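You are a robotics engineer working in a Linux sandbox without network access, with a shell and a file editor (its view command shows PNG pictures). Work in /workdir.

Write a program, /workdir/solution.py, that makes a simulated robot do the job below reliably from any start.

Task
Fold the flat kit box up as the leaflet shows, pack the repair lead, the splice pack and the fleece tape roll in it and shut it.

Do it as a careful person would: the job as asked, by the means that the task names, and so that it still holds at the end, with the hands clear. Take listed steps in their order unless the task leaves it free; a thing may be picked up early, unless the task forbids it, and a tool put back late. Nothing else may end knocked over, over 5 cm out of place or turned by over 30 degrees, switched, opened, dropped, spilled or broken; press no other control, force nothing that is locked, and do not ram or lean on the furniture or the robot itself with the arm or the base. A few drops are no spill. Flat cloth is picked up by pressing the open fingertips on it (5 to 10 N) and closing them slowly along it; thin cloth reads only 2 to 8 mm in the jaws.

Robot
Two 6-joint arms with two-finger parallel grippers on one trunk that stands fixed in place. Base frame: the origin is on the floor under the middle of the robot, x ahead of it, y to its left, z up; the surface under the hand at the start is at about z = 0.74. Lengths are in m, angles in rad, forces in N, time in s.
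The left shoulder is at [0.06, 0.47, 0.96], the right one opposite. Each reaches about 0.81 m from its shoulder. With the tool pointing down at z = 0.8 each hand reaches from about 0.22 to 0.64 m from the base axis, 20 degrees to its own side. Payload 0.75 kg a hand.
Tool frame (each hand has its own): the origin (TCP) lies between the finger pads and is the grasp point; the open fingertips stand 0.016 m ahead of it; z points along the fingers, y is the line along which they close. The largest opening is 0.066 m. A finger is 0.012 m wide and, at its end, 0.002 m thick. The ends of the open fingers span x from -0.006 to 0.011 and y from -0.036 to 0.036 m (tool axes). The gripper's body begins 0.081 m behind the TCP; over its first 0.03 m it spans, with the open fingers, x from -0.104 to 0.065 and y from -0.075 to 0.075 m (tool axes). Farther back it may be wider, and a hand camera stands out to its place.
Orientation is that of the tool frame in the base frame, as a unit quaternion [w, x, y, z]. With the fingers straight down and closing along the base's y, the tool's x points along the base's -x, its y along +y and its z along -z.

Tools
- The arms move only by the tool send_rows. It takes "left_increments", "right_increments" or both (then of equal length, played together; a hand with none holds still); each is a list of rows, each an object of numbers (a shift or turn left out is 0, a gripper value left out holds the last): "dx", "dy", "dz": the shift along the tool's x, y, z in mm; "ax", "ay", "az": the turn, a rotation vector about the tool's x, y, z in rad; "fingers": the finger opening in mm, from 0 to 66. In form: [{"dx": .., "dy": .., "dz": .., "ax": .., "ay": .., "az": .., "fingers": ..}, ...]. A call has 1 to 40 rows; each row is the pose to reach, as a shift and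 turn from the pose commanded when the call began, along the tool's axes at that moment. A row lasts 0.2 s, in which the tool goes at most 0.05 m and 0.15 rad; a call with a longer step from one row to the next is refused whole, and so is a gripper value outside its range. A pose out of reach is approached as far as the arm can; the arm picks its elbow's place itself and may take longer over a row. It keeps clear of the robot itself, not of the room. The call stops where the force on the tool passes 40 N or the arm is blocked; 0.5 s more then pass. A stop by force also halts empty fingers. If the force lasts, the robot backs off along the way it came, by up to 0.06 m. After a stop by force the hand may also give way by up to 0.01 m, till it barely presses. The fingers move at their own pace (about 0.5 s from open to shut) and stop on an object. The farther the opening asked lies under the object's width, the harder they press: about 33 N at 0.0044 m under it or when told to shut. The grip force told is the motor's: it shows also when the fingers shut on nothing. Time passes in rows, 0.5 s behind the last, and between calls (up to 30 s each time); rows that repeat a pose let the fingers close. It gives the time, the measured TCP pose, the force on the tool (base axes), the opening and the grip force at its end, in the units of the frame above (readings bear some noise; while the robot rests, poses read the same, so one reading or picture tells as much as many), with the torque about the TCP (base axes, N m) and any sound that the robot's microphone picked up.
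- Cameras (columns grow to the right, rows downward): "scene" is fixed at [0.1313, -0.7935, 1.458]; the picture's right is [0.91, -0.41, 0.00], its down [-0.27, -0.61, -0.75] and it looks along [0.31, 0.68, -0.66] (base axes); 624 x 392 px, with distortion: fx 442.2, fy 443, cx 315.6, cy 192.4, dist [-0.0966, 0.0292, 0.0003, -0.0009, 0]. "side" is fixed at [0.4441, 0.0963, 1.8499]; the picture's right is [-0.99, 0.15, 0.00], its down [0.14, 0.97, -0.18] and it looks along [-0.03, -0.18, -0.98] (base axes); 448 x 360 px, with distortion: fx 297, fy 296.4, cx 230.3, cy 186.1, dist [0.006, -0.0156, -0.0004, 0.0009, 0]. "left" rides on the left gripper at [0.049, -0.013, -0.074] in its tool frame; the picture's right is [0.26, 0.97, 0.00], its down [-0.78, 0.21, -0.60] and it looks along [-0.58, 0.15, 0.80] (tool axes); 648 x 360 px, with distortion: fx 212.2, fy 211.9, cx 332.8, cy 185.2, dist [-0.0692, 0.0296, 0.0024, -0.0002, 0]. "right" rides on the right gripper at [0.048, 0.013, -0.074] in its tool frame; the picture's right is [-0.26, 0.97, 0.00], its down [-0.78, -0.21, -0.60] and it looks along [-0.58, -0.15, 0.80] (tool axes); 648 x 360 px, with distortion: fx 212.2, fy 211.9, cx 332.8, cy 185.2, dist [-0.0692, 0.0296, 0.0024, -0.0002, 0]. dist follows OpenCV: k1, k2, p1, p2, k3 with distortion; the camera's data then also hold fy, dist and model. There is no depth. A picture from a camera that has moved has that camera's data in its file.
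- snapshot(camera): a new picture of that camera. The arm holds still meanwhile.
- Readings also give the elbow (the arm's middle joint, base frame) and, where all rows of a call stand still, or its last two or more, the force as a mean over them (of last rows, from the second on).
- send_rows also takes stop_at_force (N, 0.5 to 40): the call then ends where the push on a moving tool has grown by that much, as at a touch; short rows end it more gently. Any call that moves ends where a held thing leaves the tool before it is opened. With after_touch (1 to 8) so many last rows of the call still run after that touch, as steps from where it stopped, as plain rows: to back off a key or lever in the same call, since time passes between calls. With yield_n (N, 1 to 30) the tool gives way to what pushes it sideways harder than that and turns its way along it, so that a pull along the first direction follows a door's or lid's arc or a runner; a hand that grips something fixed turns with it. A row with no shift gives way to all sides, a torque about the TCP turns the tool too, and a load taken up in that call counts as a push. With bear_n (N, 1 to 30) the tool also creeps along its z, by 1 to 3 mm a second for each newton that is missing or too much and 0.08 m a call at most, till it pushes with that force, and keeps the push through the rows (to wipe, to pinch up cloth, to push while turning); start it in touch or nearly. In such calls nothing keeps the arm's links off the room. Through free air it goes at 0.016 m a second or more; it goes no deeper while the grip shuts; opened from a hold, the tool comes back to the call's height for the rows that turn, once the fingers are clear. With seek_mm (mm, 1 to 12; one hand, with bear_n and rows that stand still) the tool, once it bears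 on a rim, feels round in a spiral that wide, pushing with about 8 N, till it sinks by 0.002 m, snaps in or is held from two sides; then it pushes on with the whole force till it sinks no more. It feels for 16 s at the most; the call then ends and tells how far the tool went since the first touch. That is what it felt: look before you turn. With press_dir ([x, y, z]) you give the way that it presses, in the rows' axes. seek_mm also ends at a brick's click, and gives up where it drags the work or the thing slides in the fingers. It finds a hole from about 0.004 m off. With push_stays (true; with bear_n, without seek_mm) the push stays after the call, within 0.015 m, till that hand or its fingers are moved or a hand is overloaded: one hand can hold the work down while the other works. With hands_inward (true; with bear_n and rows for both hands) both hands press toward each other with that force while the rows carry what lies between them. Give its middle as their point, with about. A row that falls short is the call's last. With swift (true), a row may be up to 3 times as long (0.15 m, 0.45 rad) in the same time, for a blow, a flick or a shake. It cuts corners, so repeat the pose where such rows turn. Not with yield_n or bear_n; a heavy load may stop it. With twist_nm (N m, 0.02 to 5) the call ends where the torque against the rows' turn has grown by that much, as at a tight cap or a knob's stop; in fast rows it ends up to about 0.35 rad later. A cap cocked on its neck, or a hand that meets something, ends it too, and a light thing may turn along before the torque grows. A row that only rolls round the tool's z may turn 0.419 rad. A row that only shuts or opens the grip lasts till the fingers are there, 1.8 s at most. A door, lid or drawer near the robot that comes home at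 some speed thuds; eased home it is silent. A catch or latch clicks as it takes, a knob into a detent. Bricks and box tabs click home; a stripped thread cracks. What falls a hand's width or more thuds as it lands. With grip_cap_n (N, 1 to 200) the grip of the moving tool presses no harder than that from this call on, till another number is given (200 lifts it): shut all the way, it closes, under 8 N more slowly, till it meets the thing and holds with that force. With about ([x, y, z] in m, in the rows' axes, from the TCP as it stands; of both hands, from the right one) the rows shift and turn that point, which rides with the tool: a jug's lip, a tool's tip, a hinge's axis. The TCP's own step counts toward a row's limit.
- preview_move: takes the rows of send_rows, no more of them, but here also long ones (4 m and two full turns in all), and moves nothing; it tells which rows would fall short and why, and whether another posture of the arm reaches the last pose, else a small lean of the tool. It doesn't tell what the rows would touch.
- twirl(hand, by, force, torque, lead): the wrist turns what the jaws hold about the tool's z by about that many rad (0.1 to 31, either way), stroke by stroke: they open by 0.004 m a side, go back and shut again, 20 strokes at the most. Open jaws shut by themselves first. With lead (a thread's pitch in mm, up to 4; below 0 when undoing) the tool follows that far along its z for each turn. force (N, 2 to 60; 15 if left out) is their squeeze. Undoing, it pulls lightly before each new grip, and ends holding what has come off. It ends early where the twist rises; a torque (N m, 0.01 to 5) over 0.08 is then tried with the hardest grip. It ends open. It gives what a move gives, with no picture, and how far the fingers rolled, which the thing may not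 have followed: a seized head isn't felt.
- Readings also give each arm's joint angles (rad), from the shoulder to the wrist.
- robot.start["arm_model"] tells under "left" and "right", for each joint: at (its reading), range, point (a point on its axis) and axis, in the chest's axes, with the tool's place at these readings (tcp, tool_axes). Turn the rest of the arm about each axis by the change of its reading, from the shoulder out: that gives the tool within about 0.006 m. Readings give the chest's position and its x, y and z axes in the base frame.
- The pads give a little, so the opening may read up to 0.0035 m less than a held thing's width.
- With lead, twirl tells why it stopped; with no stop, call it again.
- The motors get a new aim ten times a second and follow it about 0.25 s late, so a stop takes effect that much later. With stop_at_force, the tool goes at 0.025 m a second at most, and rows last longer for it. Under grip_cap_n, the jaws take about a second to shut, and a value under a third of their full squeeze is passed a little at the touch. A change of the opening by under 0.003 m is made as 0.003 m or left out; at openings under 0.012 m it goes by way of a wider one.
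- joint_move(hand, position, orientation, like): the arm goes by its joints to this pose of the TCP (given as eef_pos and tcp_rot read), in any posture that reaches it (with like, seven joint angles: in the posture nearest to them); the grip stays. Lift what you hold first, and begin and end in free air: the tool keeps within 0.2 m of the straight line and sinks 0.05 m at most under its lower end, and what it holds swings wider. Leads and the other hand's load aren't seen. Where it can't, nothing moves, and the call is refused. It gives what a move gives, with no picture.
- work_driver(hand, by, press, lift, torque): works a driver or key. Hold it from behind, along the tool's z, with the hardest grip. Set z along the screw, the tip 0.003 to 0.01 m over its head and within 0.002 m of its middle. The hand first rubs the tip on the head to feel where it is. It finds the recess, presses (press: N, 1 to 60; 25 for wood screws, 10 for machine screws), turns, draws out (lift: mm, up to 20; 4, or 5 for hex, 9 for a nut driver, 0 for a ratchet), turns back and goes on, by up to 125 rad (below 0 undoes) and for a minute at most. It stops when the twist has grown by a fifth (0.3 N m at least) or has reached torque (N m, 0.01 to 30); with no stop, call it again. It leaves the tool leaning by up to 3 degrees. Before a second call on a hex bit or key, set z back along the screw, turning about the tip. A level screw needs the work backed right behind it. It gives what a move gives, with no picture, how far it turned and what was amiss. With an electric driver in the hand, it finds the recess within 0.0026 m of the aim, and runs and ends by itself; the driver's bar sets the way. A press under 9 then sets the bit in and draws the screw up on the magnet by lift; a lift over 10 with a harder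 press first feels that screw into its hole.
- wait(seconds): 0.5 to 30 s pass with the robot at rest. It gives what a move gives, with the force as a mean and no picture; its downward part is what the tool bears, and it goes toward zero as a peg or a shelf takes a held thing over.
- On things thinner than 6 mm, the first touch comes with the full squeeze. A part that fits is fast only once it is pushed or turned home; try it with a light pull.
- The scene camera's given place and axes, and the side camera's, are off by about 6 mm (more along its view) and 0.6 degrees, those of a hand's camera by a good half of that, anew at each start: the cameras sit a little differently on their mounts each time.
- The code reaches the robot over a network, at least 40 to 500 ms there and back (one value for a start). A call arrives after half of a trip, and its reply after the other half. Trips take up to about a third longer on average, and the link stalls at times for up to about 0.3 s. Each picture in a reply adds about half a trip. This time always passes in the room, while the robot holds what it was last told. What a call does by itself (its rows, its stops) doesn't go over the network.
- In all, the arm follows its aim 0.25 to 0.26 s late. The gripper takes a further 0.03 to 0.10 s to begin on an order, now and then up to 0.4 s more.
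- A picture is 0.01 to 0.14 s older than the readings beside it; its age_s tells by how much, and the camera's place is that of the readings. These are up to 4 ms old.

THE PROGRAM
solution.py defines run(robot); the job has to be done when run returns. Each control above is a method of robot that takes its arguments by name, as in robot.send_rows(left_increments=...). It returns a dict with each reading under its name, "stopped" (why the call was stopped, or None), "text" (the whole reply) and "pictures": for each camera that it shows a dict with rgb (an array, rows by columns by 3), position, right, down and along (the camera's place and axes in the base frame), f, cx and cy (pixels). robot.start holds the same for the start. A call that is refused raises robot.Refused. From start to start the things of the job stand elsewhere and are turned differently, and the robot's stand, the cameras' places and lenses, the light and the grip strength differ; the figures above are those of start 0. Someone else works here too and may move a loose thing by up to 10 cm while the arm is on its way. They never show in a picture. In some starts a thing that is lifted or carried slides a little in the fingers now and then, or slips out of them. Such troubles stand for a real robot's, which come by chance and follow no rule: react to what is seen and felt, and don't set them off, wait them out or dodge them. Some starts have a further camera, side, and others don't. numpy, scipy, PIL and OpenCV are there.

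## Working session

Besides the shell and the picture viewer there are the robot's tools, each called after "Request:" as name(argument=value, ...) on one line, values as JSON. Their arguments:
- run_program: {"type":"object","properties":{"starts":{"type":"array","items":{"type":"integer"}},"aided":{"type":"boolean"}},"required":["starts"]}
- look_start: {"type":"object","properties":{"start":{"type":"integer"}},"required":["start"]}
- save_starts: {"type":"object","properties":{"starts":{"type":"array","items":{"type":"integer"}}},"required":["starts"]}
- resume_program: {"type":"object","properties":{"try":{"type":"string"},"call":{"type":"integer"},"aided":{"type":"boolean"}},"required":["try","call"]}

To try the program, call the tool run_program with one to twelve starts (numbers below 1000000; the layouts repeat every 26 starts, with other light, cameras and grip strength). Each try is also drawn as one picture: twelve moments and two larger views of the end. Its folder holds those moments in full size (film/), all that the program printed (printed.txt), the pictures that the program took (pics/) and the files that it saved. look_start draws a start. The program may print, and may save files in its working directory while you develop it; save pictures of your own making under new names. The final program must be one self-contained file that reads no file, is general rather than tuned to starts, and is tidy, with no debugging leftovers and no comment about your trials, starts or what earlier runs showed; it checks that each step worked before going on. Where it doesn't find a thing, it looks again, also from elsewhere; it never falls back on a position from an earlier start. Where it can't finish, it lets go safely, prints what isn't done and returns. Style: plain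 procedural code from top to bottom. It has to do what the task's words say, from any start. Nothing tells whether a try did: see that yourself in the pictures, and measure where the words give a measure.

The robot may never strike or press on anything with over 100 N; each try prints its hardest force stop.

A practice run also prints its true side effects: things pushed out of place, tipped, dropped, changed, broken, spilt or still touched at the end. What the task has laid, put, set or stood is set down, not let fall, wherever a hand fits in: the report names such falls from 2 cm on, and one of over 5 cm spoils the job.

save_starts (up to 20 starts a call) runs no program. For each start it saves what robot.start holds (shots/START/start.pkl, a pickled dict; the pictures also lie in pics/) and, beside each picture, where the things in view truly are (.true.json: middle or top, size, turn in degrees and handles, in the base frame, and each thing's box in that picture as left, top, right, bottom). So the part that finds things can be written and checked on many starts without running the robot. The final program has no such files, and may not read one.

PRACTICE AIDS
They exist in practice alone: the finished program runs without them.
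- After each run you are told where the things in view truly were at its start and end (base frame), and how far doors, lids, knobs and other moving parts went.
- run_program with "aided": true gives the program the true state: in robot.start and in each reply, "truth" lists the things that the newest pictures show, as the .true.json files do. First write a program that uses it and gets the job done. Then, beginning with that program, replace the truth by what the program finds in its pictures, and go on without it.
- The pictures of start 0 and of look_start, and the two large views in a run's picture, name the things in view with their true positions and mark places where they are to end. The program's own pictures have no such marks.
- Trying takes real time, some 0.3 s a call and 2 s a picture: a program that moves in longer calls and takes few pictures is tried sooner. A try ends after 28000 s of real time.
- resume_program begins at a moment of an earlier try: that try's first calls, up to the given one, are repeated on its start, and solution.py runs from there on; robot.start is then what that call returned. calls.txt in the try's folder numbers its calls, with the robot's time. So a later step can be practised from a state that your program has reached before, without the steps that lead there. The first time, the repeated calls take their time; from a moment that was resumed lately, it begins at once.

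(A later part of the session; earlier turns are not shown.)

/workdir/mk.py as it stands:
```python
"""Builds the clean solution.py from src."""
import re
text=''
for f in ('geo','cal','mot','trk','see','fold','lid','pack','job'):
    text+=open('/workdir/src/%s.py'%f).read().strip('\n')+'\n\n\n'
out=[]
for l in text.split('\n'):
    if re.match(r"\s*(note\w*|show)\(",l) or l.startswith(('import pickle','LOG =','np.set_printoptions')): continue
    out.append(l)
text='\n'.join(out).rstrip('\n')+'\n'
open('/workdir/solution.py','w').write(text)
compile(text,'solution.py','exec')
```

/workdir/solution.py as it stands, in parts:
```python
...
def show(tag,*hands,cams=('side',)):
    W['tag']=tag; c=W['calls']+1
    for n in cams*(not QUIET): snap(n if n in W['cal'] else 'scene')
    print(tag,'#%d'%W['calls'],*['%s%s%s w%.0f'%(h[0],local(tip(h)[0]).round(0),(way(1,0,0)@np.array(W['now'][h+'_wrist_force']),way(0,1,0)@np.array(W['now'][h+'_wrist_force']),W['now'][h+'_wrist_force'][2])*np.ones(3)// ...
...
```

Request:
run_program(starts=[118,122], aided=true)

```text
start 118: the program ran to its end; ended at 121 s after 93 calls; force stops 0; side effects: none; picture: runs/076_start118/film.png
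truly, at the start (base frame, m): flat kit box middle [0.488, 0.023, 0.741], turned 166.0 degrees; repair lead middle [0.338, 0.304, 0.75], turned 79.0 degrees; flat kit box inside top [0.488, 0.021, 0.743], turned 166.0 degrees; splice pack middle [0.618, 0.282, 0.751], turned -45.0 degrees; fleece tape roll middle [0.571, -0.482, 0.749], turned 54.0 degrees; flat kit box right front ear middle [0.397, 0.177, 0.741], turned to -0.0 degrees (shut 90.0, open 0.0); flat kit box right side middle [0.366, 0.053, 0.741], turned to 0.0 degrees (shut 90.0, open 0.0); flat kit box wall top middle [0.525, 0.171, 0.741], turned to -0.0 degrees (shut 90.0, open 0.0); flat kit box front wall middle [0.519, 0.145, 0.741], turned to -0.0 degrees (shut 90.0, open 0.0); flat kit box inner wall middle [0.532, 0.198, 0.741], turned to 0.0 degrees (shut 90.0, open 0.0); flat kit box right lid wing middle [0.315, -0.191, 0.741], turned to 0.0 degrees (shut 90.0, open 0.0); flat kit box right back ear middle [0.336, -0.068, 0.741], turned to 0.0 degrees (shut 90.0, open 0.0); flat kit box lid middle [0.429, -0.216, 0.741], turned to 0.0 degrees (shut 90.0, open 0.0); flat kit box back wall middle [0.458, -0.099, 0.741], turned to -0.0 degrees (shut 90.0, open 0.0); flat kit box lid flap middle [0.401, -0.329, 0.741], turned to 0.0 degrees (shut 90.0, open 0.0); flat kit box left front ear middle [0.641, 0.116, 0.741], turned to -0.0 degrees (shut 90.0, open 0.0)
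truly, at the end (base frame, m): flat kit box middle [0.451, 0.037, 0.742], turned 176.0 degrees; repair lead middle [0.373, 0.374, 0.75], turned -1.0 degrees; flat kit box inside top [0.451, 0.035, 0.743], turned 176.0 degrees; splice pack middle [0.598, 0.372, 0.751], turned 0.0 degrees; fleece tape roll middle [0.571, -0.482, 0.749], turned 54.0 degrees; flat kit box back wall middle [0.443, -0.089, 0.741], turned to -0.0 degrees (shut 90.0, open 0.0); flat kit box wall top middle [0.461, 0.19, 0.742], turned to 0.4 degrees (shut 90.0, open 0.0); flat kit box inner wall middle [0.463, 0.217, 0.742], turned to -0.0 degrees (shut 90.0, open 0.0); flat kit box front wall middle [0.46, 0.162, 0.742], turned to -0.0 degrees (shut 90.0, open 0.0); flat kit box lid middle [0.435, -0.209, 0.741], turned to 0.0 degrees (shut 90.0, open 0.0); flat kit box right front ear middle [0.334, 0.172, 0.742], turned to 0.0 degrees (shut 90.0, open 0.0); flat kit box right back ear middle [0.318, -0.08, 0.742], turned to 0.0 degrees (shut 90.0, open 0.0); flat kit box left back ear middle [0.568, -0.096, 0.742], turned to -0.0 degrees (shut 90.0, open 0.0); flat kit box left front ear middle [0.585, 0.156, 0.742], turned to 0.1 degrees (shut 90.0, open 0.0); flat kit box right lid wing middle [0.32, -0.205, 0.742], turned to 0.1 degrees (shut 90.0, open 0.0); flat kit box left lid wing middle [0.551, -0.22, 0.742], turned to 0.1 degrees (shut 90.0, open 0.0)
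truly, parts that move: flat kit box right front ear turns from 90 (shut) to 0 (open) degrees: -0 at the start, -0 to -0 on the way, 0 at the end; flat kit box right side turns from 90 (shut) to 0 (open) degrees: 0 at the start, 0 to 0 on the way, 0 at the end; flat kit box wall top turns from 90 (shut) to 0 (open) degrees: -0 at the start, -0 to 0.4 on the way, 0.4 at the end; flat kit box front wall turns from 90 (shut) to 0 (open) degrees: -0 at the start, -0.1 to -0 on the way, -0 at the end; flat kit box inner wall turns from 90 (shut) to 0 (open) degrees: 0 at the start, 0 to 0 on the way, -0 at the end; flat kit box right lid wing turns from 90 (shut) to 0 (open) degrees: 0 at the start, 0 to 0.1 on the way, 0.1 at the end; flat kit box right back ear turns from 90 (shut) to 0 (open) degrees: 0 at the start, 0 to 0 on the way, 0 at the end; flat kit box lid turns from 90 (shut) to 0 (open) degrees: 0 at the start, 0 to 0 on the way, 0 at the end
0#16 1#93 t120 stops 0

start 122: the program ran to its end; ended at 127 s after 98 calls; force stops 0; side effects: none; picture: runs/076_start122/film.png
truly, at the start (base frame, m): flat kit box middle [0.461, 0.086, 0.741], turned 154.0 degrees; repair lead middle [0.386, 0.356, 0.75], turned -122.0 degrees; flat kit box inside top [0.46, 0.084, 0.743], turned 154.0 degrees; splice pack middle [0.615, 0.34, 0.751], turned -151.0 degrees; fleece tape roll middle [0.453, -0.506, 0.749], turned 57.0 degrees; flat kit box right lid wing middle [0.248, -0.088, 0.741], turned to 0.0 degrees (shut 90.0, open 0.0); flat kit box right back ear middle [0.294, 0.028, 0.741], turned to 0.0 degrees (shut 90.0, open 0.0); flat kit box right front ear middle [0.404, 0.255, 0.741], turned to -0.0 degrees (shut 90.0, open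 0.0); flat kit box lid middle [0.353, -0.136, 0.741], turned to 0.0 degrees (shut 90.0, open 0.0); flat kit box back wall middle [0.406, -0.027, 0.741], turned to -0.0 degrees (shut 90.0, open 0.0); flat kit box right side middle [0.348, 0.141, 0.741], turned to 0.0 degrees (shut 90.0, open 0.0); flat kit box front wall middle [0.516, 0.199, 0.741], turned to -0.0 degrees (shut 90.0, open 0.0); flat kit box lid flap middle [0.303, -0.24, 0.741], turned to 0.0 degrees (shut 90.0, open 0.0); flat kit box wall top middle [0.528, 0.223, 0.741], turned to -0.0 degrees (shut 90.0, open 0.0); flat kit box inner wall middle [0.54, 0.248, 0.741], turned to 0.0 degrees (shut 90.0, open 0.0); flat kit box left lid wing middle [0.456, -0.189, 0.741], turned to 0.0 degrees (shut 90.0, open 0.0)
truly, at the end (base frame, m): flat kit box middle [0.446, 0.045, 0.742], turned 177.0 degrees; repair lead middle [0.409, 0.462, 0.75], turned 180.0 degrees; flat kit box inside top [0.446, 0.044, 0.743], turned 177.0 degrees; splice pack middle [0.592, 0.38, 0.751], turned 179.0 degrees; fleece tape roll middle [0.453, -0.506, 0.749], turned 57.0 degrees; flat kit box back wall middle [0.439, -0.08, 0.742], turned to -0.0 degrees (shut 90.0, open 0.0); flat kit box wall top middle [0.455, 0.198, 0.742], turned to 0.2 degrees (shut 90.0, open 0.0); flat kit box inner wall middle [0.457, 0.225, 0.742], turned to 0.1 degrees (shut 90.0, open 0.0); flat kit box front wall middle [0.454, 0.171, 0.742], turned to -0.0 degrees (shut 90.0, open 0.0); flat kit box lid middle [0.432, -0.201, 0.741], turned to 0.0 degrees (shut 90.0, open 0.0); flat kit box right front ear middle [0.329, 0.18, 0.742], turned to 0.2 degrees (shut 90.0, open 0.0); flat kit box left back ear middle [0.564, -0.087, 0.742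], turned to 0.2 degrees (shut 90.0, open 0.0); flat kit box right back ear middle [0.314, -0.072, 0.742], turned to 0.0 degrees (shut 90.0, open 0.0); flat kit box left front ear middle [0.579, 0.165, 0.742], turned to 0.0 degrees (shut 90.0, open 0.0); flat kit box right lid wing middle [0.316, -0.197, 0.742], turned to 0.2 degrees (shut 90.0, open 0.0); flat kit box left lid wing middle [0.548, -0.211, 0.742], turned to 0.3 degrees (shut 90.0, open 0.0)
truly, parts that move: flat kit box right lid wing turns from 90 (shut) to 0 (open) degrees: 0 at the start, 0 to 0.2 on the way, 0.2 at the end; flat kit box right back ear turns from 90 (shut) to 0 (open) degrees: 0 at the start, 0 to 0 on the way, 0 at the end; flat kit box right front ear turns from 90 (shut) to 0 (open) degrees: -0 at the start, -0 to 0.2 on the way, 0.2 at the end; flat kit box lid turns from 90 (shut) to 0 (open) degrees: 0 at the start, 0 to 0 on the way, 0 at the end; flat kit box back wall turns from 90 (shut) to 0 (open) degrees: -0 at the start, -0 to -0 on the way, -0 at the end; flat kit box right side turns from 90 (shut) to 0 (open) degrees: 0 at the start, 0 to 0 on the way, 0 at the end; flat kit box front wall turns from 90 (shut) to 0 (open) degrees: -0 at the start, -0.1 to -0 on the way, -0 at the end; flat kit box lid flap turns from 90 (shut) to 0 (open) degrees: 0 at the start, 0 to 0.4 on the way, 0.4 at the end
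0#16 1#98 t126 stops 0
```

```bash
cd /workdir && for s in 118 122; do grep -v "spot\|grip\|put" runs/076_start$s/trace.txt | awk '/^   #/{k++; if(k%8==5||k%8==6||k%8==7) print; next} {print}' | cut -c1-170; done
```

```text
== 0 find the box #0 t0
cal 14 0.1 [ 479.75   31.65 2906.57]
== True  |488 23 741 166 t0
== 1 make room for the blank #16 t17
fit #69 q0.71 479 32 166.5 d-9 9 0.5
slide [478.72  31.77 166.49] [430.    50.   180.01]
   #74 l aim[435. 151. 743.] miss[ 0.3 -0.2 -1.6] F[ 9. -8. 13.] r aim[ 372. -200.  743.] miss[ 1.3  1.7 -0.5] F[ 8.  6. 13.]
   #75 l aim[360. 156. 741.] miss[3.9 2.7 1.6] F[14. -9. -0.] r aim[ 380. -200.  743.] miss[-2.5  0.5  0.2] F[-8. -2. 15.]
   #76 l aim[356. 153. 741.] miss[5.6 6.1 1.4] F[13. -5.  0.] r aim[ 384. -199.  743.] miss[-4.3 -0.7 -0. ] F[-14.  -8.  18.]
fit #81 q0.71 459 42 173.2 d-9 9 0.2
fit #81 q0.71 459 42 173.2 d-9 9 0.2
slide [458.57  42.44 173.17] [430.    50.   180.01]
   #86 l aim[407. 198. 743.] miss[ 1.  -0.  -1.9] F[11. -9. 13.] r aim[ 379. -200.  743.] miss[-0.1  0.4 -0.5] F[ 3.  5. 17.]
   #87 l aim[360. 199. 741.] miss[4.8 3.8 1.6] F[13. -8.  2.] r aim[ 380. -200.  742.] miss[-0.8  0.7 -0. ] F[-2. -0. 17.]
   #88 l aim[356. 195. 741.] miss[6.5 7.4 1.8] F[15. -4.  2.] r aim[ 381. -200.  742.] miss[-1.6  1.   0.2] F[-10.  -6.  18.]
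fit #92 q0.72 441 47 176.8 d-10 10 0.8
== True  |451 37 742 176 t0
== 0 find the box #0 t0
cal 14 0.095 [ 453.44   86.3  2691.4 ]
== True  |461 86 741 154 t0
== 1 make room for the blank #16 t17
fit #75 q0.72 453 86 154.5 d-8 -0 0.5
slide [453.18  85.75 154.47] [430.    50.   180.01]
   #80 l aim[426. 192. 743.] miss[-0.3  1.4  0.5] F[ 6. -5. 14.] r aim[ 345. -117.  743.] miss[-0.5  0.8  0.2] F[ 8. 11. 17.]
   #81 l aim[360. 134. 743.] miss[4.4 2.9 0.6] F[-7. 11. 11.] r aim[ 420. -180.  743.] miss[-11.6   9.4  -0.7] F[-15.  -2.  17.]
   #82 l aim[355. 133. 743.] miss[1.5 1.9 0.5] F[ 13. -14.   2.] r aim[ 431. -189.  743.] miss[-14.   15.3   0.1] F[-19.   0.  17.]
fit #86 q0.70 450 56 172.3 d-9 0 0.3
slide [450.12  56.24 172.33] [430.    50.   180.01]
   #91 l aim[401. 213. 743.] miss[ 0.6 -1.1  0.6] F[ 7. -5. 17.] r aim[ 367. -185.  743.] miss[ 4.4 -0.1  0.1] F[14. 14. 14.]
   #92 l aim[360. 199. 743.] miss[2.9 1.6 1.4] F[12. -8.  0.] r aim[ 380. -200.  743.] miss[-1.3  2.1 -0.2] F[-2.  6.  6.]
   #93 l aim[358. 196. 743.] miss[1.1 1.8 1. ] F[ 3. -1. -0.] r aim[ 386. -202.  743.] miss[-5.5  2.3 -0. ] F[-15.  -6.  15.]
fit #97 q0.71 438 46 176.9 d-8 1 -0.1
== True  |446 45 742 177 t0
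```

```bash
cd /workdir && python3 mk.py && cp solution.py clean_077.py && rm -rf src_077 && cp -r src src_077; grep -c "note\|show(" solution.py; grep -n "note\|show(" solution.py
```

```text
3
778:    """Finds a thing in the picture that shows it best, and notes its pose."""
1278:    """Looks at the box from both ends, and notes how its lid stands."""
1526:    """Looks into the box from the hand's end, and notes where the last thing put and those at that end lie."""
```

Request:
run_program(starts=[123,124,125,126,127,128,129,130,131,132])

```text
start 123: the program ran to its end; ended at 1053 s after 655 calls; force stops 0; side effects: none; picture: runs/077_start123/film.png
truly, at the start (base frame, m): flat kit box middle [0.415, 0.074, 0.741], turned 149.0 degrees; repair lead middle [0.46, 0.403, 0.75], turned 179.0 degrees; flat kit box inside top [0.414, 0.072, 0.743], turned 149.0 degrees; splice pack middle [0.579, 0.333, 0.751], turned -19.0 degrees; fleece tape roll middle [0.375, -0.357, 0.749], turned -12.0 degrees; flat kit box right front ear middle [0.374, 0.248, 0.741], turned to -0.0 degrees (shut 90.0, open 0.0); flat kit box wall top middle [0.494, 0.204, 0.741], turned to -0.0 degrees (shut 90.0, open 0.0); flat kit box inner wall middle [0.508, 0.227, 0.741], turned to 0.0 degrees (shut 90.0, open 0.0); flat kit box front wall middle [0.48, 0.181, 0.741], turned to -0.0 degrees (shut 90.0, open 0.0); flat kit box back wall middle [0.349, -0.034, 0.741], turned to -0.0 degrees (shut 90.0, open 0.0); flat kit box lid middle [0.287, -0.137, 0.741], turned to 0.0 degrees (shut 90.0, open 0.0); flat kit box right side middle [0.307, 0.139, 0.741], turned to 0.0 degrees (shut 90.0, open 0.0); flat kit box left back ear middle [0.457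, -0.099, 0.741], turned to 0.0 degrees (shut 90.0, open 0.0); flat kit box right back ear middle [0.243, 0.032, 0.741], turned to 0.0 degrees (shut 90.0, open 0.0); flat kit box left lid wing middle [0.384, -0.2, 0.741], turned to 0.0 degrees (shut 90.0, open 0.0); flat kit box right lid wing middle [0.186, -0.079, 0.741], turned to 0.0 degrees (shut 90.0, open 0.0)
truly, at the end (base frame, m): flat kit box middle [0.4, 0.005, 0.741], turned 179.0 degrees; repair lead middle [0.359, 0.002, 0.753], turned 89.0 degrees; flat kit box inside top [0.4, 0.003, 0.743], turned 179.0 degrees; splice pack middle [0.439, 0.041, 0.754], turned -90.0 degrees; fleece tape roll middle [0.436, -0.045, 0.752], turned 48.0 degrees; flat kit box wall top middle [0.401, 0.104, 0.79], turned to 81.9 degrees (shut 90.0, open 0.0); flat kit box front wall middle [0.401, 0.107, 0.766], turned to 89.5 degrees (shut 90.0, open 0.0); flat kit box inner wall middle [0.401, 0.1, 0.767], turned to 97.2 degrees (shut 90.0, open 0.0); flat kit box left front ear middle [0.473, 0.103, 0.766], turned to 89.6 degrees (shut 90.0, open 0.0); flat kit box lid flap middle [0.401, 0.095, 0.763], turned to 85.3 degrees (shut 90.0, open 0.0); flat kit box back wall middle [0.398, -0.098, 0.766], turned to 87.5 degrees (shut 90.0, open 0.0); flat kit box right front ear middle [0.329, 0.104, 0.766], turned to 89.6 degrees (shut 90.0, open 0.0); flat kit box right back ear middle [0.324, -0.092, 0.766], turned to 89.4 degrees (shut 90.0, open 0.0); harness clip middle [0.729, -0.546, 0.752], turned -20.0 degrees; parts bin middle [0.75, -0.57, 0.79], turned -88.0 degrees
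truly, parts that move: flat kit box right front ear turns from 90 (shut) to 0 (open) degrees: -0 at the start, -21 to 136.9 on the way, 89.6 at the end; flat kit box wall top turns from 90 (shut) to 0 (open) degrees: -0 at the start, -0 to 98.3 on the way, 81.9 at the end; flat kit box inner wall turns from 90 (shut) to 0 (open) degrees: 0 at the start, 0 to 111.6 on the way, 97.2 at the end; flat kit box front wall turns from 90 (shut) to 0 (open) degrees: -0 at the start, -0 to 90.6 on the way, 89.5 at the end; flat kit box back wall turns from 90 (shut) to 0 (open) degrees: -0 at the start, -12.7 to 90.6 on the way, 87.5 at the end; flat kit box lid turns from 90 (shut) to 0 (open) degrees: 0 at the start, -6.8 to 94.5 on the way, 94.4 at the end; flat kit box right side turns from 90 (shut) to 0 (open) degrees: 0 at the start, 0 to 143.6 on the way, 89.6 at the end; flat kit box left back ear turns from 90 (shut) to 0 (open) degrees: 0 at the start, -35.1 to 158.6 on the way, 89.4 at the end
The box is folded, packed and shut.

start 124: the program ran to its end; ended at 1047 s after 660 calls; force stops 0; side effects: none; picture: runs/077_start124/film.png
truly, at the start (base frame, m): flat kit box middle [0.457, -0.03, 0.741], turned 15.0 degrees; repair lead middle [0.386, 0.474, 0.75], turned 90.0 degrees; flat kit box inside top [0.457, -0.028, 0.743], turned 15.0 degrees; splice pack middle [0.588, 0.538, 0.751], turned 83.0 degrees; fleece tape roll middle [0.549, -0.311, 0.749], turned 19.0 degrees; flat kit box left side middle [0.335, -0.062, 0.741], turned to 0.0 degrees (shut 90.0, open 0.0); flat kit box lid flap middle [0.365, 0.321, 0.741], turned to 0.0 degrees (shut 90.0, open 0.0); flat kit box lid middle [0.394, 0.209, 0.741], turned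 to -0.0 degrees (shut 90.0, open 0.0); flat kit box left back ear middle [0.304, 0.06, 0.741], turned to 0.0 degrees (shut 90.0, open 0.0); flat kit box left lid wing middle [0.281, 0.182, 0.741], turned to 0.0 degrees (shut 90.0, open 0.0); flat kit box left front ear middle [0.368, -0.185, 0.741], turned to -0.0 degrees (shut 90.0, open 0.0); flat kit box right lid wing middle [0.506, 0.241, 0.741], turned to 0.0 degrees (shut 90.0, open 0.0); flat kit box back wall middle [0.425, 0.092, 0.741], turned to -0.0 degrees (shut 90.0, open 0.0); flat kit box front wall middle [0.489, -0.151, 0.741], turned to -0.0 degrees (shut 90.0, open 0.0); flat kit box wall top middle [0.496, -0.178, 0.741], turned to -0.0 degrees (shut 90.0, open 0.0); flat kit box right back ear middle [0.546, 0.123, 0.741], turned to 0.0 degrees (shut 90.0, open 0.0)
truly, at the end (base frame, m): flat kit box middle [0.4, -0.006, 0.741], turned 1.0 degrees; repair lead middle [0.357, -0.004, 0.753], turned -90.0 degrees; flat kit box inside top [0.4, -0.004, 0.743], turned 1.0 degrees; splice pack middle [0.439, 0.036, 0.754], turned -89.0 degrees; fleece tape roll middle [0.444, -0.046, 0.752], turned 82.0 degrees; flat kit box wall top middle [0.401, -0.104, 0.79], turned to 81.4 degrees (shut 90.0, open 0.0); flat kit box front wall middle [0.401, -0.107, 0.766], turned to 89.5 degrees (shut 90.0, open 0.0); flat kit box inner wall middle [0.401, -0.1, 0.767], turned to 97.6 degrees (shut 90.0, open 0.0); flat kit box right front ear middle [0.473, -0.103, 0.765], turned to 89.6 degrees (shut 90.0, open 0.0); flat kit box lid flap middle [0.401, -0.096, 0.763], turned to 85.3 degrees (shut 90.0, open 0.0); flat kit box left front ear middle [0.329, -0.105, 0.766], turned to 89.6 degrees (shut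 90.0, open 0.0); flat kit box back wall middle [0.398, 0.097, 0.766], turned to 87.5 degrees (shut 90.0, open 0.0); flat kit box right back ear middle [0.473, 0.094, 0.765], turned to 89.4 degrees (shut 90.0, open 0.0); flat kit box left back ear middle [0.324, 0.092, 0.766], turned to 89.4 degrees (shut 90.0, open 0.0)
truly, parts that move: flat kit box left side turns from 90 (shut) to 0 (open) degrees: 0 at the start, 0 to 144.6 on the way, 89.8 at the end; flat kit box lid flap turns from 90 (shut) to 0 (open) degrees: 0 at the start, 0 to 121.5 on the way, 85.3 at the end; flat kit box lid turns from 90 (shut) to 0 (open) degrees: -0 at the start, -9.1 to 94.5 on the way, 94.4 at the end; flat kit box left back ear turns from 90 (shut) to 0 (open) degrees: 0 at the start, -23.5 to 152.7 on the way, 89.4 at the end; flat kit box left lid wing turns from 90 (shut) to 0 (open) degrees: 0 at the start, -0.1 to 159.4 on the way, 94.6 at the end; flat kit box left front ear turns from 90 (shut) to 0 (open) degrees: -0 at the start, -23.5 to 141.3 on the way, 89.6 at the end; flat kit box right lid wing turns from 90 (shut) to 0 (open) degrees: 0 at the start, 0 to 160.7 on the way, 94.6 at the end; flat kit box back wall turns from 90 (shut) to 0 (open) degrees: -0 at the start, -11.8 to 90.5 on the way, 87.5 at the end
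The box is folded, packed and shut.

start 125: the program ran to its end; ended at 1075 s after 626 calls; force stops 1, the hardest at 40 N; side effects: none; picture: runs/077_start125/film.png
truly, at the start (base frame, m): flat kit box middle [0.446, 0.118, 0.741], turned 176.0 degrees; repair lead middle [0.413, 0.462, 0.75], turned 59.0 degrees; flat kit box inside top [0.445, 0.116, 0.743], turned 176.0 degrees; splice pack middle [0.585, 0.389, 0.751], turned 142.0 degrees; fleece tape roll middle [0.688, -0.223, 0.749], turned -24.0 degrees; flat kit box right back ear middle [0.312, 0.001, 0.741], turned to 0.0 degrees (shut 90.0, open 0.0); flat kit box right lid wing middle [0.313, -0.124, 0.741], turned to 0.0 degrees (shut 90.0, open 0.0); flat kit box right side middle [0.32, 0.126, 0.741], turned to 0.0 degrees (shut 90.0, open 0.0); flat kit box right front ear middle [0.329, 0.253, 0.741], turned to -0.0 degrees (shut 90.0, open 0.0); flat kit box back wall middle [0.437, -0.008, 0.741], turned to -0.0 degrees (shut 90.0, open 0.0); flat kit box wall top middle [0.456, 0.27, 0.741], turned to -0.0 degrees (shut 90.0, open 0.0); flat kit box inner wall middle [0.457, 0.297, 0.741], turned to 0.0 degrees (shut 90.0, open 0.0); flat kit box front wall middle [0.454, 0.243, 0.741], turned to -0.0 degrees (shut 90.0, open 0.0); flat kit box lid middle [0.429, -0.128, 0.741], turned to 0.0 degrees (shut 90.0, open 0.0); flat kit box left front ear middle [0.579, 0.236, 0.741], turned to -0.0 degrees (shut 90.0, open 0.0); flat kit box left back ear middle [0.562, -0.016, 0.741], turned to 0.0 degrees (shut 90.0, open 0.0)
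truly, at the end (base frame, m): flat kit box middle [0.4, 0.011, 0.741], turned 180.0 degrees; repair lead middle [0.356, 0.0, 0.753], turned -90.0 degrees; flat kit box inside top [0.4, 0.009, 0.743], turned 180.0 degrees; splice pack middle [0.438, 0.044, 0.754], turned 90.0 degrees; fleece tape roll middle [0.439, -0.038, 0.752], turned 65.0 degrees; flat kit box wall top middle [0.4, 0.109, 0.79], turned to 81.7 degrees (shut 90.0, open 0.0); flat kit box front wall middle [0.4, 0.112, 0.766], turned to 89.5 degrees (shut 90.0, open 0.0); flat kit box inner wall middle [0.4, 0.105, 0.767], turned to 97.3 degrees (shut 90.0, open 0.0); flat kit box back wall middle [0.399, -0.092, 0.766], turned to 87.5 degrees (shut 90.0, open 0.0); flat kit box left front ear middle [0.473, 0.109, 0.766], turned to 89.6 degrees (shut 90.0, open 0.0); flat kit box right front ear middle [0.328, 0.109, 0.766], turned to 89.6 degrees (shut 90.0, open 0.0); flat kit box lid flap middle [0.4, 0.101, 0.763], turned to 85.3 degrees (shut 90.0, open 0.0); flat kit box left back ear middle [0.474, -0.088, 0.766], turned to 89.4 degrees (shut 90.0, open 0.0); harness clip middle [0.779, -0.446, 0.752], turned -20.0 degrees
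truly, parts that move: flat kit box right back ear turns from 90 (shut) to 0 (open) degrees: 0 at the start, -24.9 to 154.4 on the way, 89.4 at the end; flat kit box right lid wing turns from 90 (shut) to 0 (open) degrees: 0 at the start, 0 to 158.8 on the way, 94.4 at the end; flat kit box right side turns from 90 (shut) to 0 (open) degrees: 0 at the start, 0 to 145.1 on the way, 89.9 at the end; flat kit box right front ear turns from 90 (shut) to 0 (open) degrees: -0 at the start, -25 to 140.6 on the way, 89.6 at the end; flat kit box back wall turns from 90 (shut) to 0 (open) degrees: -0 at the start, -12.8 to 90.6 on the way, 87.5 at the end; flat kit box wall top turns from 90 (shut) to 0 (open) degrees: -0 at the start, -0 to 98.3 on the way, 81.7 at the end; flat kit box inner wall turns from 90 (shut) to 0 (open) degrees: 0 at the start, 0 to 110.9 on the way, 97.3 at the end; flat kit box front wall turns from 90 (shut) to 0 (open) degrees: -0 at the start, -0.1 to 90.8 on the way, 89.5 at the end
The box is folded, packed and shut.

start 126: the program ran to its end; ended at 1015 s after 627 calls; force stops 1, the hardest at 40 N; side effects: none; picture: runs/077_start126/film.png
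truly, at the start (base frame, m): flat kit box middle [0.431, 0.03, 0.741], turned -169.0 degrees; repair lead middle [0.462, 0.407, 0.75], turned -80.0 degrees; flat kit box inside top [0.432, 0.029, 0.743], turned -169.0 degrees; splice pack middle [0.329, 0.299, 0.751], turned 135.0 degrees; fleece tape roll middle [0.341, -0.488, 0.749], turned -92.0 degrees; flat kit box right back ear middle [0.332, -0.116, 0.741], turned to 0.0 degrees (shut 90.0, open 0.0); flat kit box right lid wing middle [0.365, -0.237, 0.741], turned to 0.0 degrees (shut 90.0, open 0.0); flat kit box back wall middle [0.455, -0.093, 0.741], turned to -0.0 degrees (shut 90.0, open 0.0); flat kit box right side middle [0.308, 0.006, 0.741], turned to 0.0 degrees (shut 90.0, open 0.0); flat kit box lid middle [0.478, -0.212, 0.741], turned to 0.0 degrees (shut 90.0, open 0.0); flat kit box right front ear middle [0.284, 0.132, 0.741], turned to -0.0 degrees (shut 90.0, open 0.0); flat kit box inner wall middle [0.397, 0.207, 0.741], turned to 0.0 degrees (shut 90.0, open 0.0); flat kit box wall top middle [0.402, 0.181, 0.741], turned to -0.0 degrees (shut 90.0, open 0.0); flat kit box front wall middle [0.408, 0.154, 0.741], turned to -0.0 degrees (shut 90.0, open 0.0); flat kit box left back ear middle [0.578, -0.069, 0.741], turned to 0.0 degrees (shut 90.0, open 0.0); flat kit box lid flap middle [0.5, -0.325, 0.741], turned to 0.0 degrees (shut 90.0, open 0.0)
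truly, at the end (base frame, m): flat kit box middle [0.408, 0.008, 0.741], turned 180.0 degrees; repair lead middle [0.369, 0.007, 0.753], turned 89.0 degrees; flat kit box inside top [0.408, 0.006, 0.743], turned 180.0 degrees; splice pack middle [0.447, 0.039, 0.754], turned -90.0 degrees; fleece tape roll middle [0.449, -0.041, 0.752], turned 2.0 degrees; flat kit box wall top middle [0.408, 0.106, 0.79], turned to 82.1 degrees (shut 90.0, open 0.0); flat kit box front wall middle [0.408, 0.11, 0.766], turned to 89.5 degrees (shut 90.0, open 0.0); flat kit box inner wall middle [0.408, 0.102, 0.767], turned to 97.0 degrees (shut 90.0, open 0.0); flat kit box left front ear middle [0.48, 0.106, 0.765], turned to 89.6 degrees (shut 90.0, open 0.0); flat kit box back wall middle [0.408, -0.095, 0.766], turned to 87.5 degrees (shut 90.0, open 0.0); flat kit box lid flap middle [0.408, 0.098, 0.763], turned to 85.3 degrees (shut 90.0, open 0.0); flat kit box right front ear middle [0.336, 0.106, 0.765], turned to 89.6 degrees (shut 90.0, open 0.0); flat kit box left back ear middle [0.482, -0.091, 0.765], turned to 89.4 degrees (shut 90.0, open 0.0); flat kit box right back ear middle [0.333, -0.09, 0.765], turned to 89.4 degrees (shut 90.0, open 0.0)
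truly, parts that move: flat kit box right back ear turns from 90 (shut) to 0 (open) degrees: 0 at the start, -17.1 to 151.8 on the way, 89.4 at the end; flat kit box right lid wing turns from 90 (shut) to 0 (open) degrees: 0 at the start, 0 to 158.4 on the way, 94.1 at the end; flat kit box back wall turns from 90 (shut) to 0 (open) degrees: -0 at the start, -14.4 to 90.5 on the way, 87.5 at the end; flat kit box right side turns from 90 (shut) to 0 (open) degrees: 0 at the start, 0 to 142.3 on the way, 90.2 at the end; flat kit box lid turns from 90 (shut) to 0 (open) degrees: 0 at the start, -6.6 to 94.5 on the way, 94.4 at the end; flat kit box right front ear turns from 90 (shut) to 0 (open) degrees: -0 at the start, -17.1 to 136.1 on the way, 89.6 at the end; flat kit box inner wall turns from 90 (shut) to 0 (open) degrees: 0 at the start, 0 to 109.8 on the way, 97 at the end; flat kit box wall top turns from 90 (shut) to 0 (open) degrees: -0 at the start, -0 to 98.4 on the way, 82.1 at the end
The box is folded, packed and shut.

start 127: the program ran to its end; ended at 1080 s after 679 calls; force stops 3, the hardest at 40 N; side effects: none; picture: runs/077_start127/film.png
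truly, at the start (base frame, m): flat kit box middle [0.362, 0.101, 0.741], turned 165.0 degrees; repair lead middle [0.249, 0.46, 0.75], turned -85.0 degrees; flat kit box inside top [0.361, 0.099, 0.743], turned 165.0 degrees; splice pack middle [0.478, 0.419, 0.751], turned -88.0 degrees; fleece tape roll middle [0.629, -0.327, 0.749], turned -174.0 degrees; flat kit box back wall middle [0.328, -0.02, 0.741], turned to -0.0 degrees (shut 90.0, open 0.0); flat kit box inner wall middle [0.41, 0.274, 0.741], turned to 0.0 degrees (shut 90.0, open 0.0); flat kit box wall top middle [0.403, 0.248, 0.741], turned to -0.0 degrees (shut 90.0, open 0.0); flat kit box front wall middle [0.395, 0.222, 0.741], turned to -0.0 degrees (shut 90.0, open 0.0); flat kit box right front ear middle [0.275, 0.257, 0.741], turned to -0.0 degrees (shut 90.0, open 0.0); flat kit box left back ear middle [0.449, -0.053, 0.741], turned to 0.0 degrees (shut 90.0, open 0.0); flat kit box lid middle [0.296, -0.136, 0.741], turned to 0.0 degrees (shut 90.0, open 0.0); flat kit box right back ear middle [0.207, 0.014, 0.741], turned to 0.0 degrees (shut 90.0, open 0.0); flat kit box left lid wing middle [0.407, -0.171, 0.741], turned to 0.0 degrees (shut 90.0, open 0.0); flat kit box left side middle [0.483, 0.067, 0.741], turned to 0.0 degrees (shut 90.0, open 0.0); flat kit box right lid wing middle [0.183, -0.109, 0.741], turned to 0.0 degrees (shut 90.0, open 0.0)
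truly, at the end (base frame, m): flat kit box middle [0.4, -0.001, 0.741], turned 179.0 degrees; repair lead middle [0.358, -0.003, 0.753], turned 90.0 degrees; flat kit box inside top [0.4, -0.003, 0.743], turned 179.0 degrees; splice pack middle [0.443, 0.039, 0.754], turned 90.0 degrees; fleece tape roll middle [0.438, -0.046, 0.752], turned -104.0 degrees; flat kit box wall top middle [0.402, 0.097, 0.79], turned to 82.5 degrees (shut 90.0, open 0.0); flat kit box back wall middle [0.399, -0.104, 0.766], turned to 87.5 degrees (shut 90.0, open 0.0); flat kit box left back ear middle [0.473, -0.101, 0.765], turned to 89.4 degrees (shut 90.0, open 0.0); flat kit box front wall middle [0.402, 0.1, 0.766], turned to 89.5 degrees (shut 90.0, open 0.0); flat kit box inner wall middle [0.402, 0.093, 0.767], turned to 96.6 degrees (shut 90.0, open 0.0); flat kit box right back ear middle [0.324, -0.099, 0.766], turned to 89.4 degrees (shut 90.0, open 0.0); flat kit box left front ear middle [0.474, 0.096, 0.766], turned to 89.6 degrees (shut 90.0, open 0.0); flat kit box lid flap middle [0.402, 0.089, 0.763], turned to 85.3 degrees (shut 90.0, open 0.0); flat kit box right front ear middle [0.33, 0.098, 0.766], turned to 89.6 degrees (shut 90.0, open 0.0); harness clip middle [0.729, -0.496, 0.752], turned -20.0 degrees; parts bin middle [0.75, -0.52, 0.79], turned -88.0 degrees
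truly, parts that move: flat kit box back wall turns from 90 (shut) to 0 (open) degrees: -0 at the start, -11 to 90.6 on the way, 87.5 at the end; flat kit box inner wall turns from 90 (shut) to 0 (open) degrees: 0 at the start, 0 to 109.9 on the way, 96.6 at the end; flat kit box wall top turns from 90 (shut) to 0 (open) degrees: -0 at the start, -0 to 97.2 on the way, 82.5 at the end; flat kit box front wall turns from 90 (shut) to 0 (open) degrees: -0 at the start, -0.1 to 91.2 on the way, 89.5 at the end; flat kit box right front ear turns from 90 (shut) to 0 (open) degrees: -0 at the start, -26.4 to 144 on the way, 89.6 at the end; flat kit box left back ear turns from 90 (shut) to 0 (open) degrees: 0 at the start, -23.3 to 160.2 on the way, 89.4 at the end; flat kit box lid turns from 90 (shut) to 0 (open) degrees: 0 at the start, -12.2 to 94.5 on the way, 94.4 at the end; flat kit box right back ear turns from 90 (shut) to 0 (open) degrees: 0 at the start, -26.4 to 156.8 on the way, 89.4 at the end
The box is folded, packed and shut.

start 128: the program ran to its end; ended at 1011 s after 632 calls; force stops 1, the hardest at 40 N; side effects: none; picture: runs/077_start128/film.png
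truly, at the start (base frame, m): flat kit box middle [0.432, 0.109, 0.741], turned 180.0 degrees; repair lead middle [0.423, 0.433, 0.75], turned 95.0 degrees; flat kit box inside top [0.432, 0.107, 0.743], turned 180.0 degrees; splice pack middle [0.274, 0.353, 0.751], turned 102.0 degrees; fleece tape roll middle [0.488, -0.409, 0.749], turned 3.0 degrees; flat kit box inner wall middle [0.432, 0.289, 0.741], turned to 0.0 degrees (shut 90.0, open 0.0); flat kit box wall top middle [0.432, 0.262, 0.741], turned to -0.0 degrees (shut 90.0, open 0.0); flat kit box front wall middle [0.432, 0.235, 0.741], turned to -0.0 degrees (shut 90.0, open 0.0); flat kit box right back ear middle [0.306, -0.016, 0.741], turned to 0.0 degrees (shut 90.0, open 0.0); flat kit box left front ear middle [0.558, 0.236, 0.741], turned to -0.0 degrees (shut 90.0, open 0.0); flat kit box right lid wing middle [0.316, -0.14, 0.741], turned to 0.0 degrees (shut 90.0, open 0.0); flat kit box right front ear middle [0.307, 0.237, 0.741], turned to -0.0 degrees (shut 90.0, open 0.0); flat kit box back wall middle [0.432, -0.017, 0.741], turned to -0.0 degrees (shut 90.0, open 0.0); flat kit box right side middle [0.306, 0.109, 0.741], turned to 0.0 degrees (shut 90.0, open 0.0); flat kit box lid middle [0.432, -0.137, 0.741], turned to 0.0 degrees (shut 90.0, open 0.0); flat kit box left side middle [0.558, 0.109, 0.741], turned to 0.0 degrees (shut 90.0, open 0.0)
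truly, at the end (base frame, m): flat kit box middle [0.395, 0.005, 0.741], turned 180.0 degrees; flat kit box inside top [0.395, 0.003, 0.743], turned 180.0 degrees; splice pack middle [0.435, 0.042, 0.754], turned -91.0 degrees; fleece tape roll middle [0.433, -0.042, 0.752], turned 85.0 degrees; flat kit box wall top middle [0.396, 0.103, 0.79], turned to 82.0 degrees (shut 90.0, open 0.0); flat kit box front wall middle [0.396, 0.107, 0.766], turned to 89.5 degrees (shut 90.0, open 0.0); flat kit box inner wall middle [0.396, 0.099, 0.767], turned to 97.0 degrees (shut 90.0, open 0.0); flat kit box left front ear middle [0.468, 0.103, 0.766], turned to 89.6 degrees (shut 90.0, open 0.0); flat kit box back wall middle [0.395, -0.098, 0.766], turned to 87.5 degrees (shut 90.0, open 0.0); flat kit box lid flap middle [0.396, 0.095, 0.763], turned to 85.3 degrees (shut 90.0, open 0.0); flat kit box left back ear middle [0.47, -0.094, 0.766], turned to 89.4 degrees (shut 90.0, open 0.0); harness clip middle [0.729, -0.496, 0.752], turned -20.0 degrees; flat kit box right back ear middle [0.321, -0.094, 0.765], turned to 89.4 degrees (shut 90.0, open 0.0); parts bin middle [0.75, -0.52, 0.79], turned -88.0 degrees; harness clip middle [0.751, -0.548, 0.752], turned 10.0 degrees
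truly, parts that move: flat kit box inner wall turns from 90 (shut) to 0 (open) degrees: 0 at the start, 0 to 111.3 on the way, 97 at the end; flat kit box wall top turns from 90 (shut) to 0 (open) degrees: -0 at the start, -0 to 98.4 on the way, 82 at the end; flat kit box front wall turns from 90 (shut) to 0 (open) degrees: -0 at the start, -0.1 to 90.6 on the way, 89.5 at the end; flat kit box right back ear turns from 90 (shut) to 0 (open) degrees: 0 at the start, -22.1 to 156.4 on the way, 89.4 at the end; flat kit box left front ear turns from 90 (shut) to 0 (open) degrees: -0 at the start, -32.7 to 144.2 on the way, 89.6 at the end; flat kit box right lid wing turns from 90 (shut) to 0 (open) degrees: 0 at the start, 0 to 156.3 on the way, 92.7 at the end; flat kit box right front ear turns from 90 (shut) to 0 (open) degrees: -0 at the start, -22.1 to 137.4 on the way, 89.6 at the end; flat kit box back wall turns from 90 (shut) to 0 (open) degrees: -0 at the start, -12 to 90.6 on the way, 87.5 at the end
The box is folded, packed and shut.

start 129: the program ran to its end; ended at 1223 s after 653 calls; force stops 1, the hardest at 40 N; side effects: none; picture: runs/077_start129/film.png
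truly, at the start (base frame, m): flat kit box middle [0.432, 0.194, 0.741], turned 160.0 degrees; repair lead middle [0.559, 0.466, 0.75], turned 134.0 degrees; flat kit box inside top [0.432, 0.193, 0.743], turned 160.0 degrees; splice pack middle [0.351, 0.483, 0.751], turned 76.0 degrees; fleece tape roll middle [0.512, -0.281, 0.749], turned -92.0 degrees; flat kit box right lid wing middle [0.238, -0.001, 0.741], turned to 0.0 degrees (shut 90.0, open 0.0); flat kit box lid middle [0.349, -0.037, 0.741], turned to 0.0 degrees (shut 90.0, open 0.0); flat kit box right back ear middle [0.272, 0.119, 0.741], turned to 0.0 degrees (shut 90.0, open 0.0); flat kit box back wall middle [0.39, 0.076, 0.741], turned to -0.0 degrees (shut 90.0, open 0.0); flat kit box lid flap middle [0.309, -0.146, 0.741], turned to 0.0 degrees (shut 90.0, open 0.0); flat kit box left lid wing middle [0.456, -0.08, 0.741], turned to 0.0 degrees (shut 90.0, open 0.0); flat kit box left back ear middle [0.508, 0.034, 0.741], turned to 0.0 degrees (shut 90.0, open 0.0); flat kit box right side middle [0.314, 0.237, 0.741], turned to 0.0 degrees (shut 90.0, open 0.0); flat kit box right front ear middle [0.358, 0.357, 0.741], turned to -0.0 degrees (shut 90.0, open 0.0); flat kit box front wall middle [0.475, 0.313, 0.741], turned to -0.0 degrees (shut 90.0, open 0.0); flat kit box wall top middle [0.484, 0.338, 0.741], turned to -0.0 degrees (shut 90.0, open 0.0)
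truly, at the end (base frame, m): flat kit box middle [0.398, 0.001, 0.741], turned 180.0 degrees; repair lead middle [0.355, 0.007, 0.753], turned 90.0 degrees; flat kit box inside top [0.398, -0.001, 0.743], turned 180.0 degrees; splice pack middle [0.437, 0.042, 0.754], turned -90.0 degrees; fleece tape roll middle [0.437, -0.049, 0.752], turned -30.0 degrees; flat kit box wall top middle [0.399, 0.099, 0.79], turned to 81.1 degrees (shut 90.0, open 0.0); flat kit box front wall middle [0.399, 0.102, 0.766], turned to 89.5 degrees (shut 90.0, open 0.0); flat kit box back wall middle [0.397, -0.102, 0.766], turned to 87.5 degrees (shut 90.0, open 0.0); flat kit box inner wall middle [0.399, 0.095, 0.767], turned to 98.0 degrees (shut 90.0, open 0.0); flat kit box left front ear middle [0.471, 0.098, 0.766], turned to 89.6 degrees (shut 90.0, open 0.0); flat kit box left back ear middle [0.472, -0.098, 0.765], turned to 89.4 degrees (shut 90.0, open 0.0); flat kit box lid flap middle [0.399, 0.091, 0.764], turned to 85.5 degrees (shut 90.0, open 0.0); flat kit box right front ear middle [0.327, 0.1, 0.765], turned to 89.6 degrees (shut 90.0, open 0.0); flat kit box right back ear middle [0.323, -0.097, 0.765], turned to 89.4 degrees (shut 90.0, open 0.0); harness clip middle [0.779, -0.446, 0.752], turned -20.0 degrees; kit box leaflet middle [0.731, 0.135, 0.873], turned -87.0 degrees
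truly, parts that move: flat kit box right lid wing turns from 90 (shut) to 0 (open) degrees: 0 at the start, -0.1 to 156.8 on the way, 93.2 at the end; flat kit box lid turns from 90 (shut) to 0 (open) degrees: 0 at the start, -8.6 to 94.2 on the way, 94.2 at the end; flat kit box right back ear turns from 90 (shut) to 0 (open) degrees: 0 at the start, -23.9 to 153 on the way, 89.4 at the end; flat kit box back wall turns from 90 (shut) to 0 (open) degrees: -0 at the start, -11.5 to 90.5 on the way, 87.5 at the end; flat kit box lid flap turns from 90 (shut) to 0 (open) degrees: 0 at the start, 0 to 115.7 on the way, 85.5 at the end; flat kit box left lid wing turns from 90 (shut) to 0 (open) degrees: 0 at the start, 0 to 160.2 on the way, 94.4 at the end; flat kit box left back ear turns from 90 (shut) to 0 (open) degrees: 0 at the start, -70.7 to 161.5 on the way, 89.4 at the end; flat kit box right side turns from 90 (shut) to 0 (open) degrees: 0 at the start, 0 to 144.7 on the way, 90.2 at the end
The box is folded, packed and shut.

start 130: the program ran to its end; ended at 1125 s after 727 calls; force stops 3, the hardest at 40 N; side effects: none; picture: runs/077_start130/film.png
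truly, at the start (base frame, m): flat kit box middle [0.423, -0.054, 0.741], turned -179.0 degrees; repair lead middle [0.415, 0.324, 0.75], turned -129.0 degrees; flat kit box inside top [0.423, -0.056, 0.743], turned -179.0 degrees; splice pack middle [0.558, 0.316, 0.751], turned 127.0 degrees; fleece tape roll middle [0.518, -0.493, 0.749], turned 78.0 degrees; flat kit box inner wall middle [0.42, 0.126, 0.741], turned to 0.0 degrees (shut 90.0, open 0.0); flat kit box wall top middle [0.42, 0.099, 0.741], turned to -0.0 degrees (shut 90.0, open 0.0); flat kit box front wall middle [0.421, 0.072, 0.741], turned to -0.0 degrees (shut 90.0, open 0.0); flat kit box right front ear middle [0.295, 0.071, 0.741], turned to -0.0 degrees (shut 90.0, open 0.0); flat kit box left front ear middle [0.546, 0.076, 0.741], turned to -0.0 degrees (shut 90.0, open 0.0); flat kit box right back ear middle [0.3, -0.182, 0.741], turned to 0.0 degrees (shut 90.0, open 0.0); flat kit box right side middle [0.297, -0.057, 0.741], turned to 0.0 degrees (shut 90.0, open 0.0); flat kit box back wall middle [0.425, -0.18, 0.741], turned to -0.0 degrees (shut 90.0, open 0.0); flat kit box right lid wing middle [0.312, -0.306, 0.741], turned to 0.0 degrees (shut 90.0, open 0.0); flat kit box left side middle [0.549, -0.052, 0.741], turned to 0.0 degrees (shut 90.0, open 0.0); flat kit box lid middle [0.428, -0.3, 0.741], turned to 0.0 degrees (shut 90.0, open 0.0)
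truly, at the end (base frame, m): flat kit box middle [0.398, 0.0, 0.741], turned 179.0 degrees; repair lead middle [0.356, 0.0, 0.753], turned 89.0 degrees; flat kit box inside top [0.398, -0.002, 0.743], turned 179.0 degrees; splice pack middle [0.437, 0.035, 0.754], turned -91.0 degrees; fleece tape roll middle [0.436, -0.052, 0.752], turned 169.0 degrees; flat kit box wall top middle [0.4, 0.098, 0.79], turned to 81.8 degrees (shut 90.0, open 0.0); flat kit box back wall middle [0.396, -0.103, 0.766], turned to 87.5 degrees (shut 90.0, open 0.0); flat kit box front wall middle [0.4, 0.102, 0.766], turned to 89.5 degrees (shut 90.0, open 0.0); flat kit box inner wall middle [0.4, 0.095, 0.767], turned to 97.2 degrees (shut 90.0, open 0.0); flat kit box left back ear middle [0.471, -0.1, 0.765], turned to 89.4 degrees (shut 90.0, open 0.0); flat kit box left front ear middle [0.472, 0.097, 0.766], turned to 89.6 degrees (shut 90.0, open 0.0); flat kit box right front ear middle [0.328, 0.1, 0.766], turned to 89.6 degrees (shut 90.0, open 0.0); flat kit box lid flap middle [0.4, 0.09, 0.763], turned to 85.3 degrees (shut 90.0, open 0.0); flat kit box right back ear middle [0.321, -0.097, 0.766], turned to 89.5 degrees (shut 90.0, open 0.0)
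truly, parts that move: flat kit box inner wall turns from 90 (shut) to 0 (open) degrees: 0 at the start, 0 to 110.2 on the way, 97.2 at the end; flat kit box wall top turns from 90 (shut) to 0 (open) degrees: -0 at the start, -0.1 to 98.3 on the way, 81.8 at the end; flat kit box front wall turns from 90 (shut) to 0 (open) degrees: -0 at the start, -0.1 to 90.6 on the way, 89.5 at the end; flat kit box right front ear turns from 90 (shut) to 0 (open) degrees: -0 at the start, -22 to 142.1 on the way, 89.6 at the end; flat kit box left front ear turns from 90 (shut) to 0 (open) degrees: -0 at the start, -36.6 to 143.7 on the way, 89.6 at the end; flat kit box right back ear turns from 90 (shut) to 0 (open) degrees: 0 at the start, -21.9 to 153.5 on the way, 89.5 at the end; flat kit box right side turns from 90 (shut) to 0 (open) degrees: 0 at the start, 0 to 144 on the way, 89.6 at the end; flat kit box back wall turns from 90 (shut) to 0 (open) degrees: -0 at the start, -12.7 to 90.6 on the way, 87.5 at the end
The box is folded, packed and shut.

start 131: the program ran to its end; ended at 1151 s after 666 calls; force stops 1, the hardest at 40 N; side effects: none; picture: runs/077_start131/film.png
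truly, at the start (base frame, m): flat kit box middle [0.447, 0.064, 0.741], turned 170.0 degrees; repair lead middle [0.434, 0.308, 0.75], turned -168.0 degrees; flat kit box inside top [0.447, 0.062, 0.743], turned 170.0 degrees; splice pack middle [0.662, 0.283, 0.751], turned -5.0 degrees; fleece tape roll middle [0.374, -0.412, 0.749], turned -35.0 degrees; flat kit box right front ear middle [0.347, 0.212, 0.741], turned to -0.0 degrees (shut 90.0, open 0.0); flat kit box right side middle [0.324, 0.087, 0.741], turned to 0.0 degrees (shut 90.0, open 0.0); flat kit box right lid wing middle [0.288, -0.161, 0.741], turned to 0.0 degrees (shut 90.0, open 0.0); flat kit box right back ear middle [0.301, -0.037, 0.741], turned to 0.0 degrees (shut 90.0, open 0.0); flat kit box front wall middle [0.47, 0.188, 0.741], turned to -0.0 degrees (shut 90.0, open 0.0); flat kit box wall top middle [0.475, 0.215, 0.741], turned to -0.0 degrees (shut 90.0, open 0.0); flat kit box inner wall middle [0.48, 0.241, 0.741], turned to 0.0 degrees (shut 90.0, open 0.0); flat kit box lid middle [0.403, -0.178, 0.741], turned to 0.0 degrees (shut 90.0, open 0.0); flat kit box back wall middle [0.425, -0.06, 0.741], turned to -0.0 degrees (shut 90.0, open 0.0); flat kit box lid flap middle [0.382, -0.292, 0.741], turned to 0.0 degrees (shut 90.0, open 0.0); flat kit box left front ear middle [0.594, 0.167, 0.741], turned to -0.0 degrees (shut 90.0, open 0.0)
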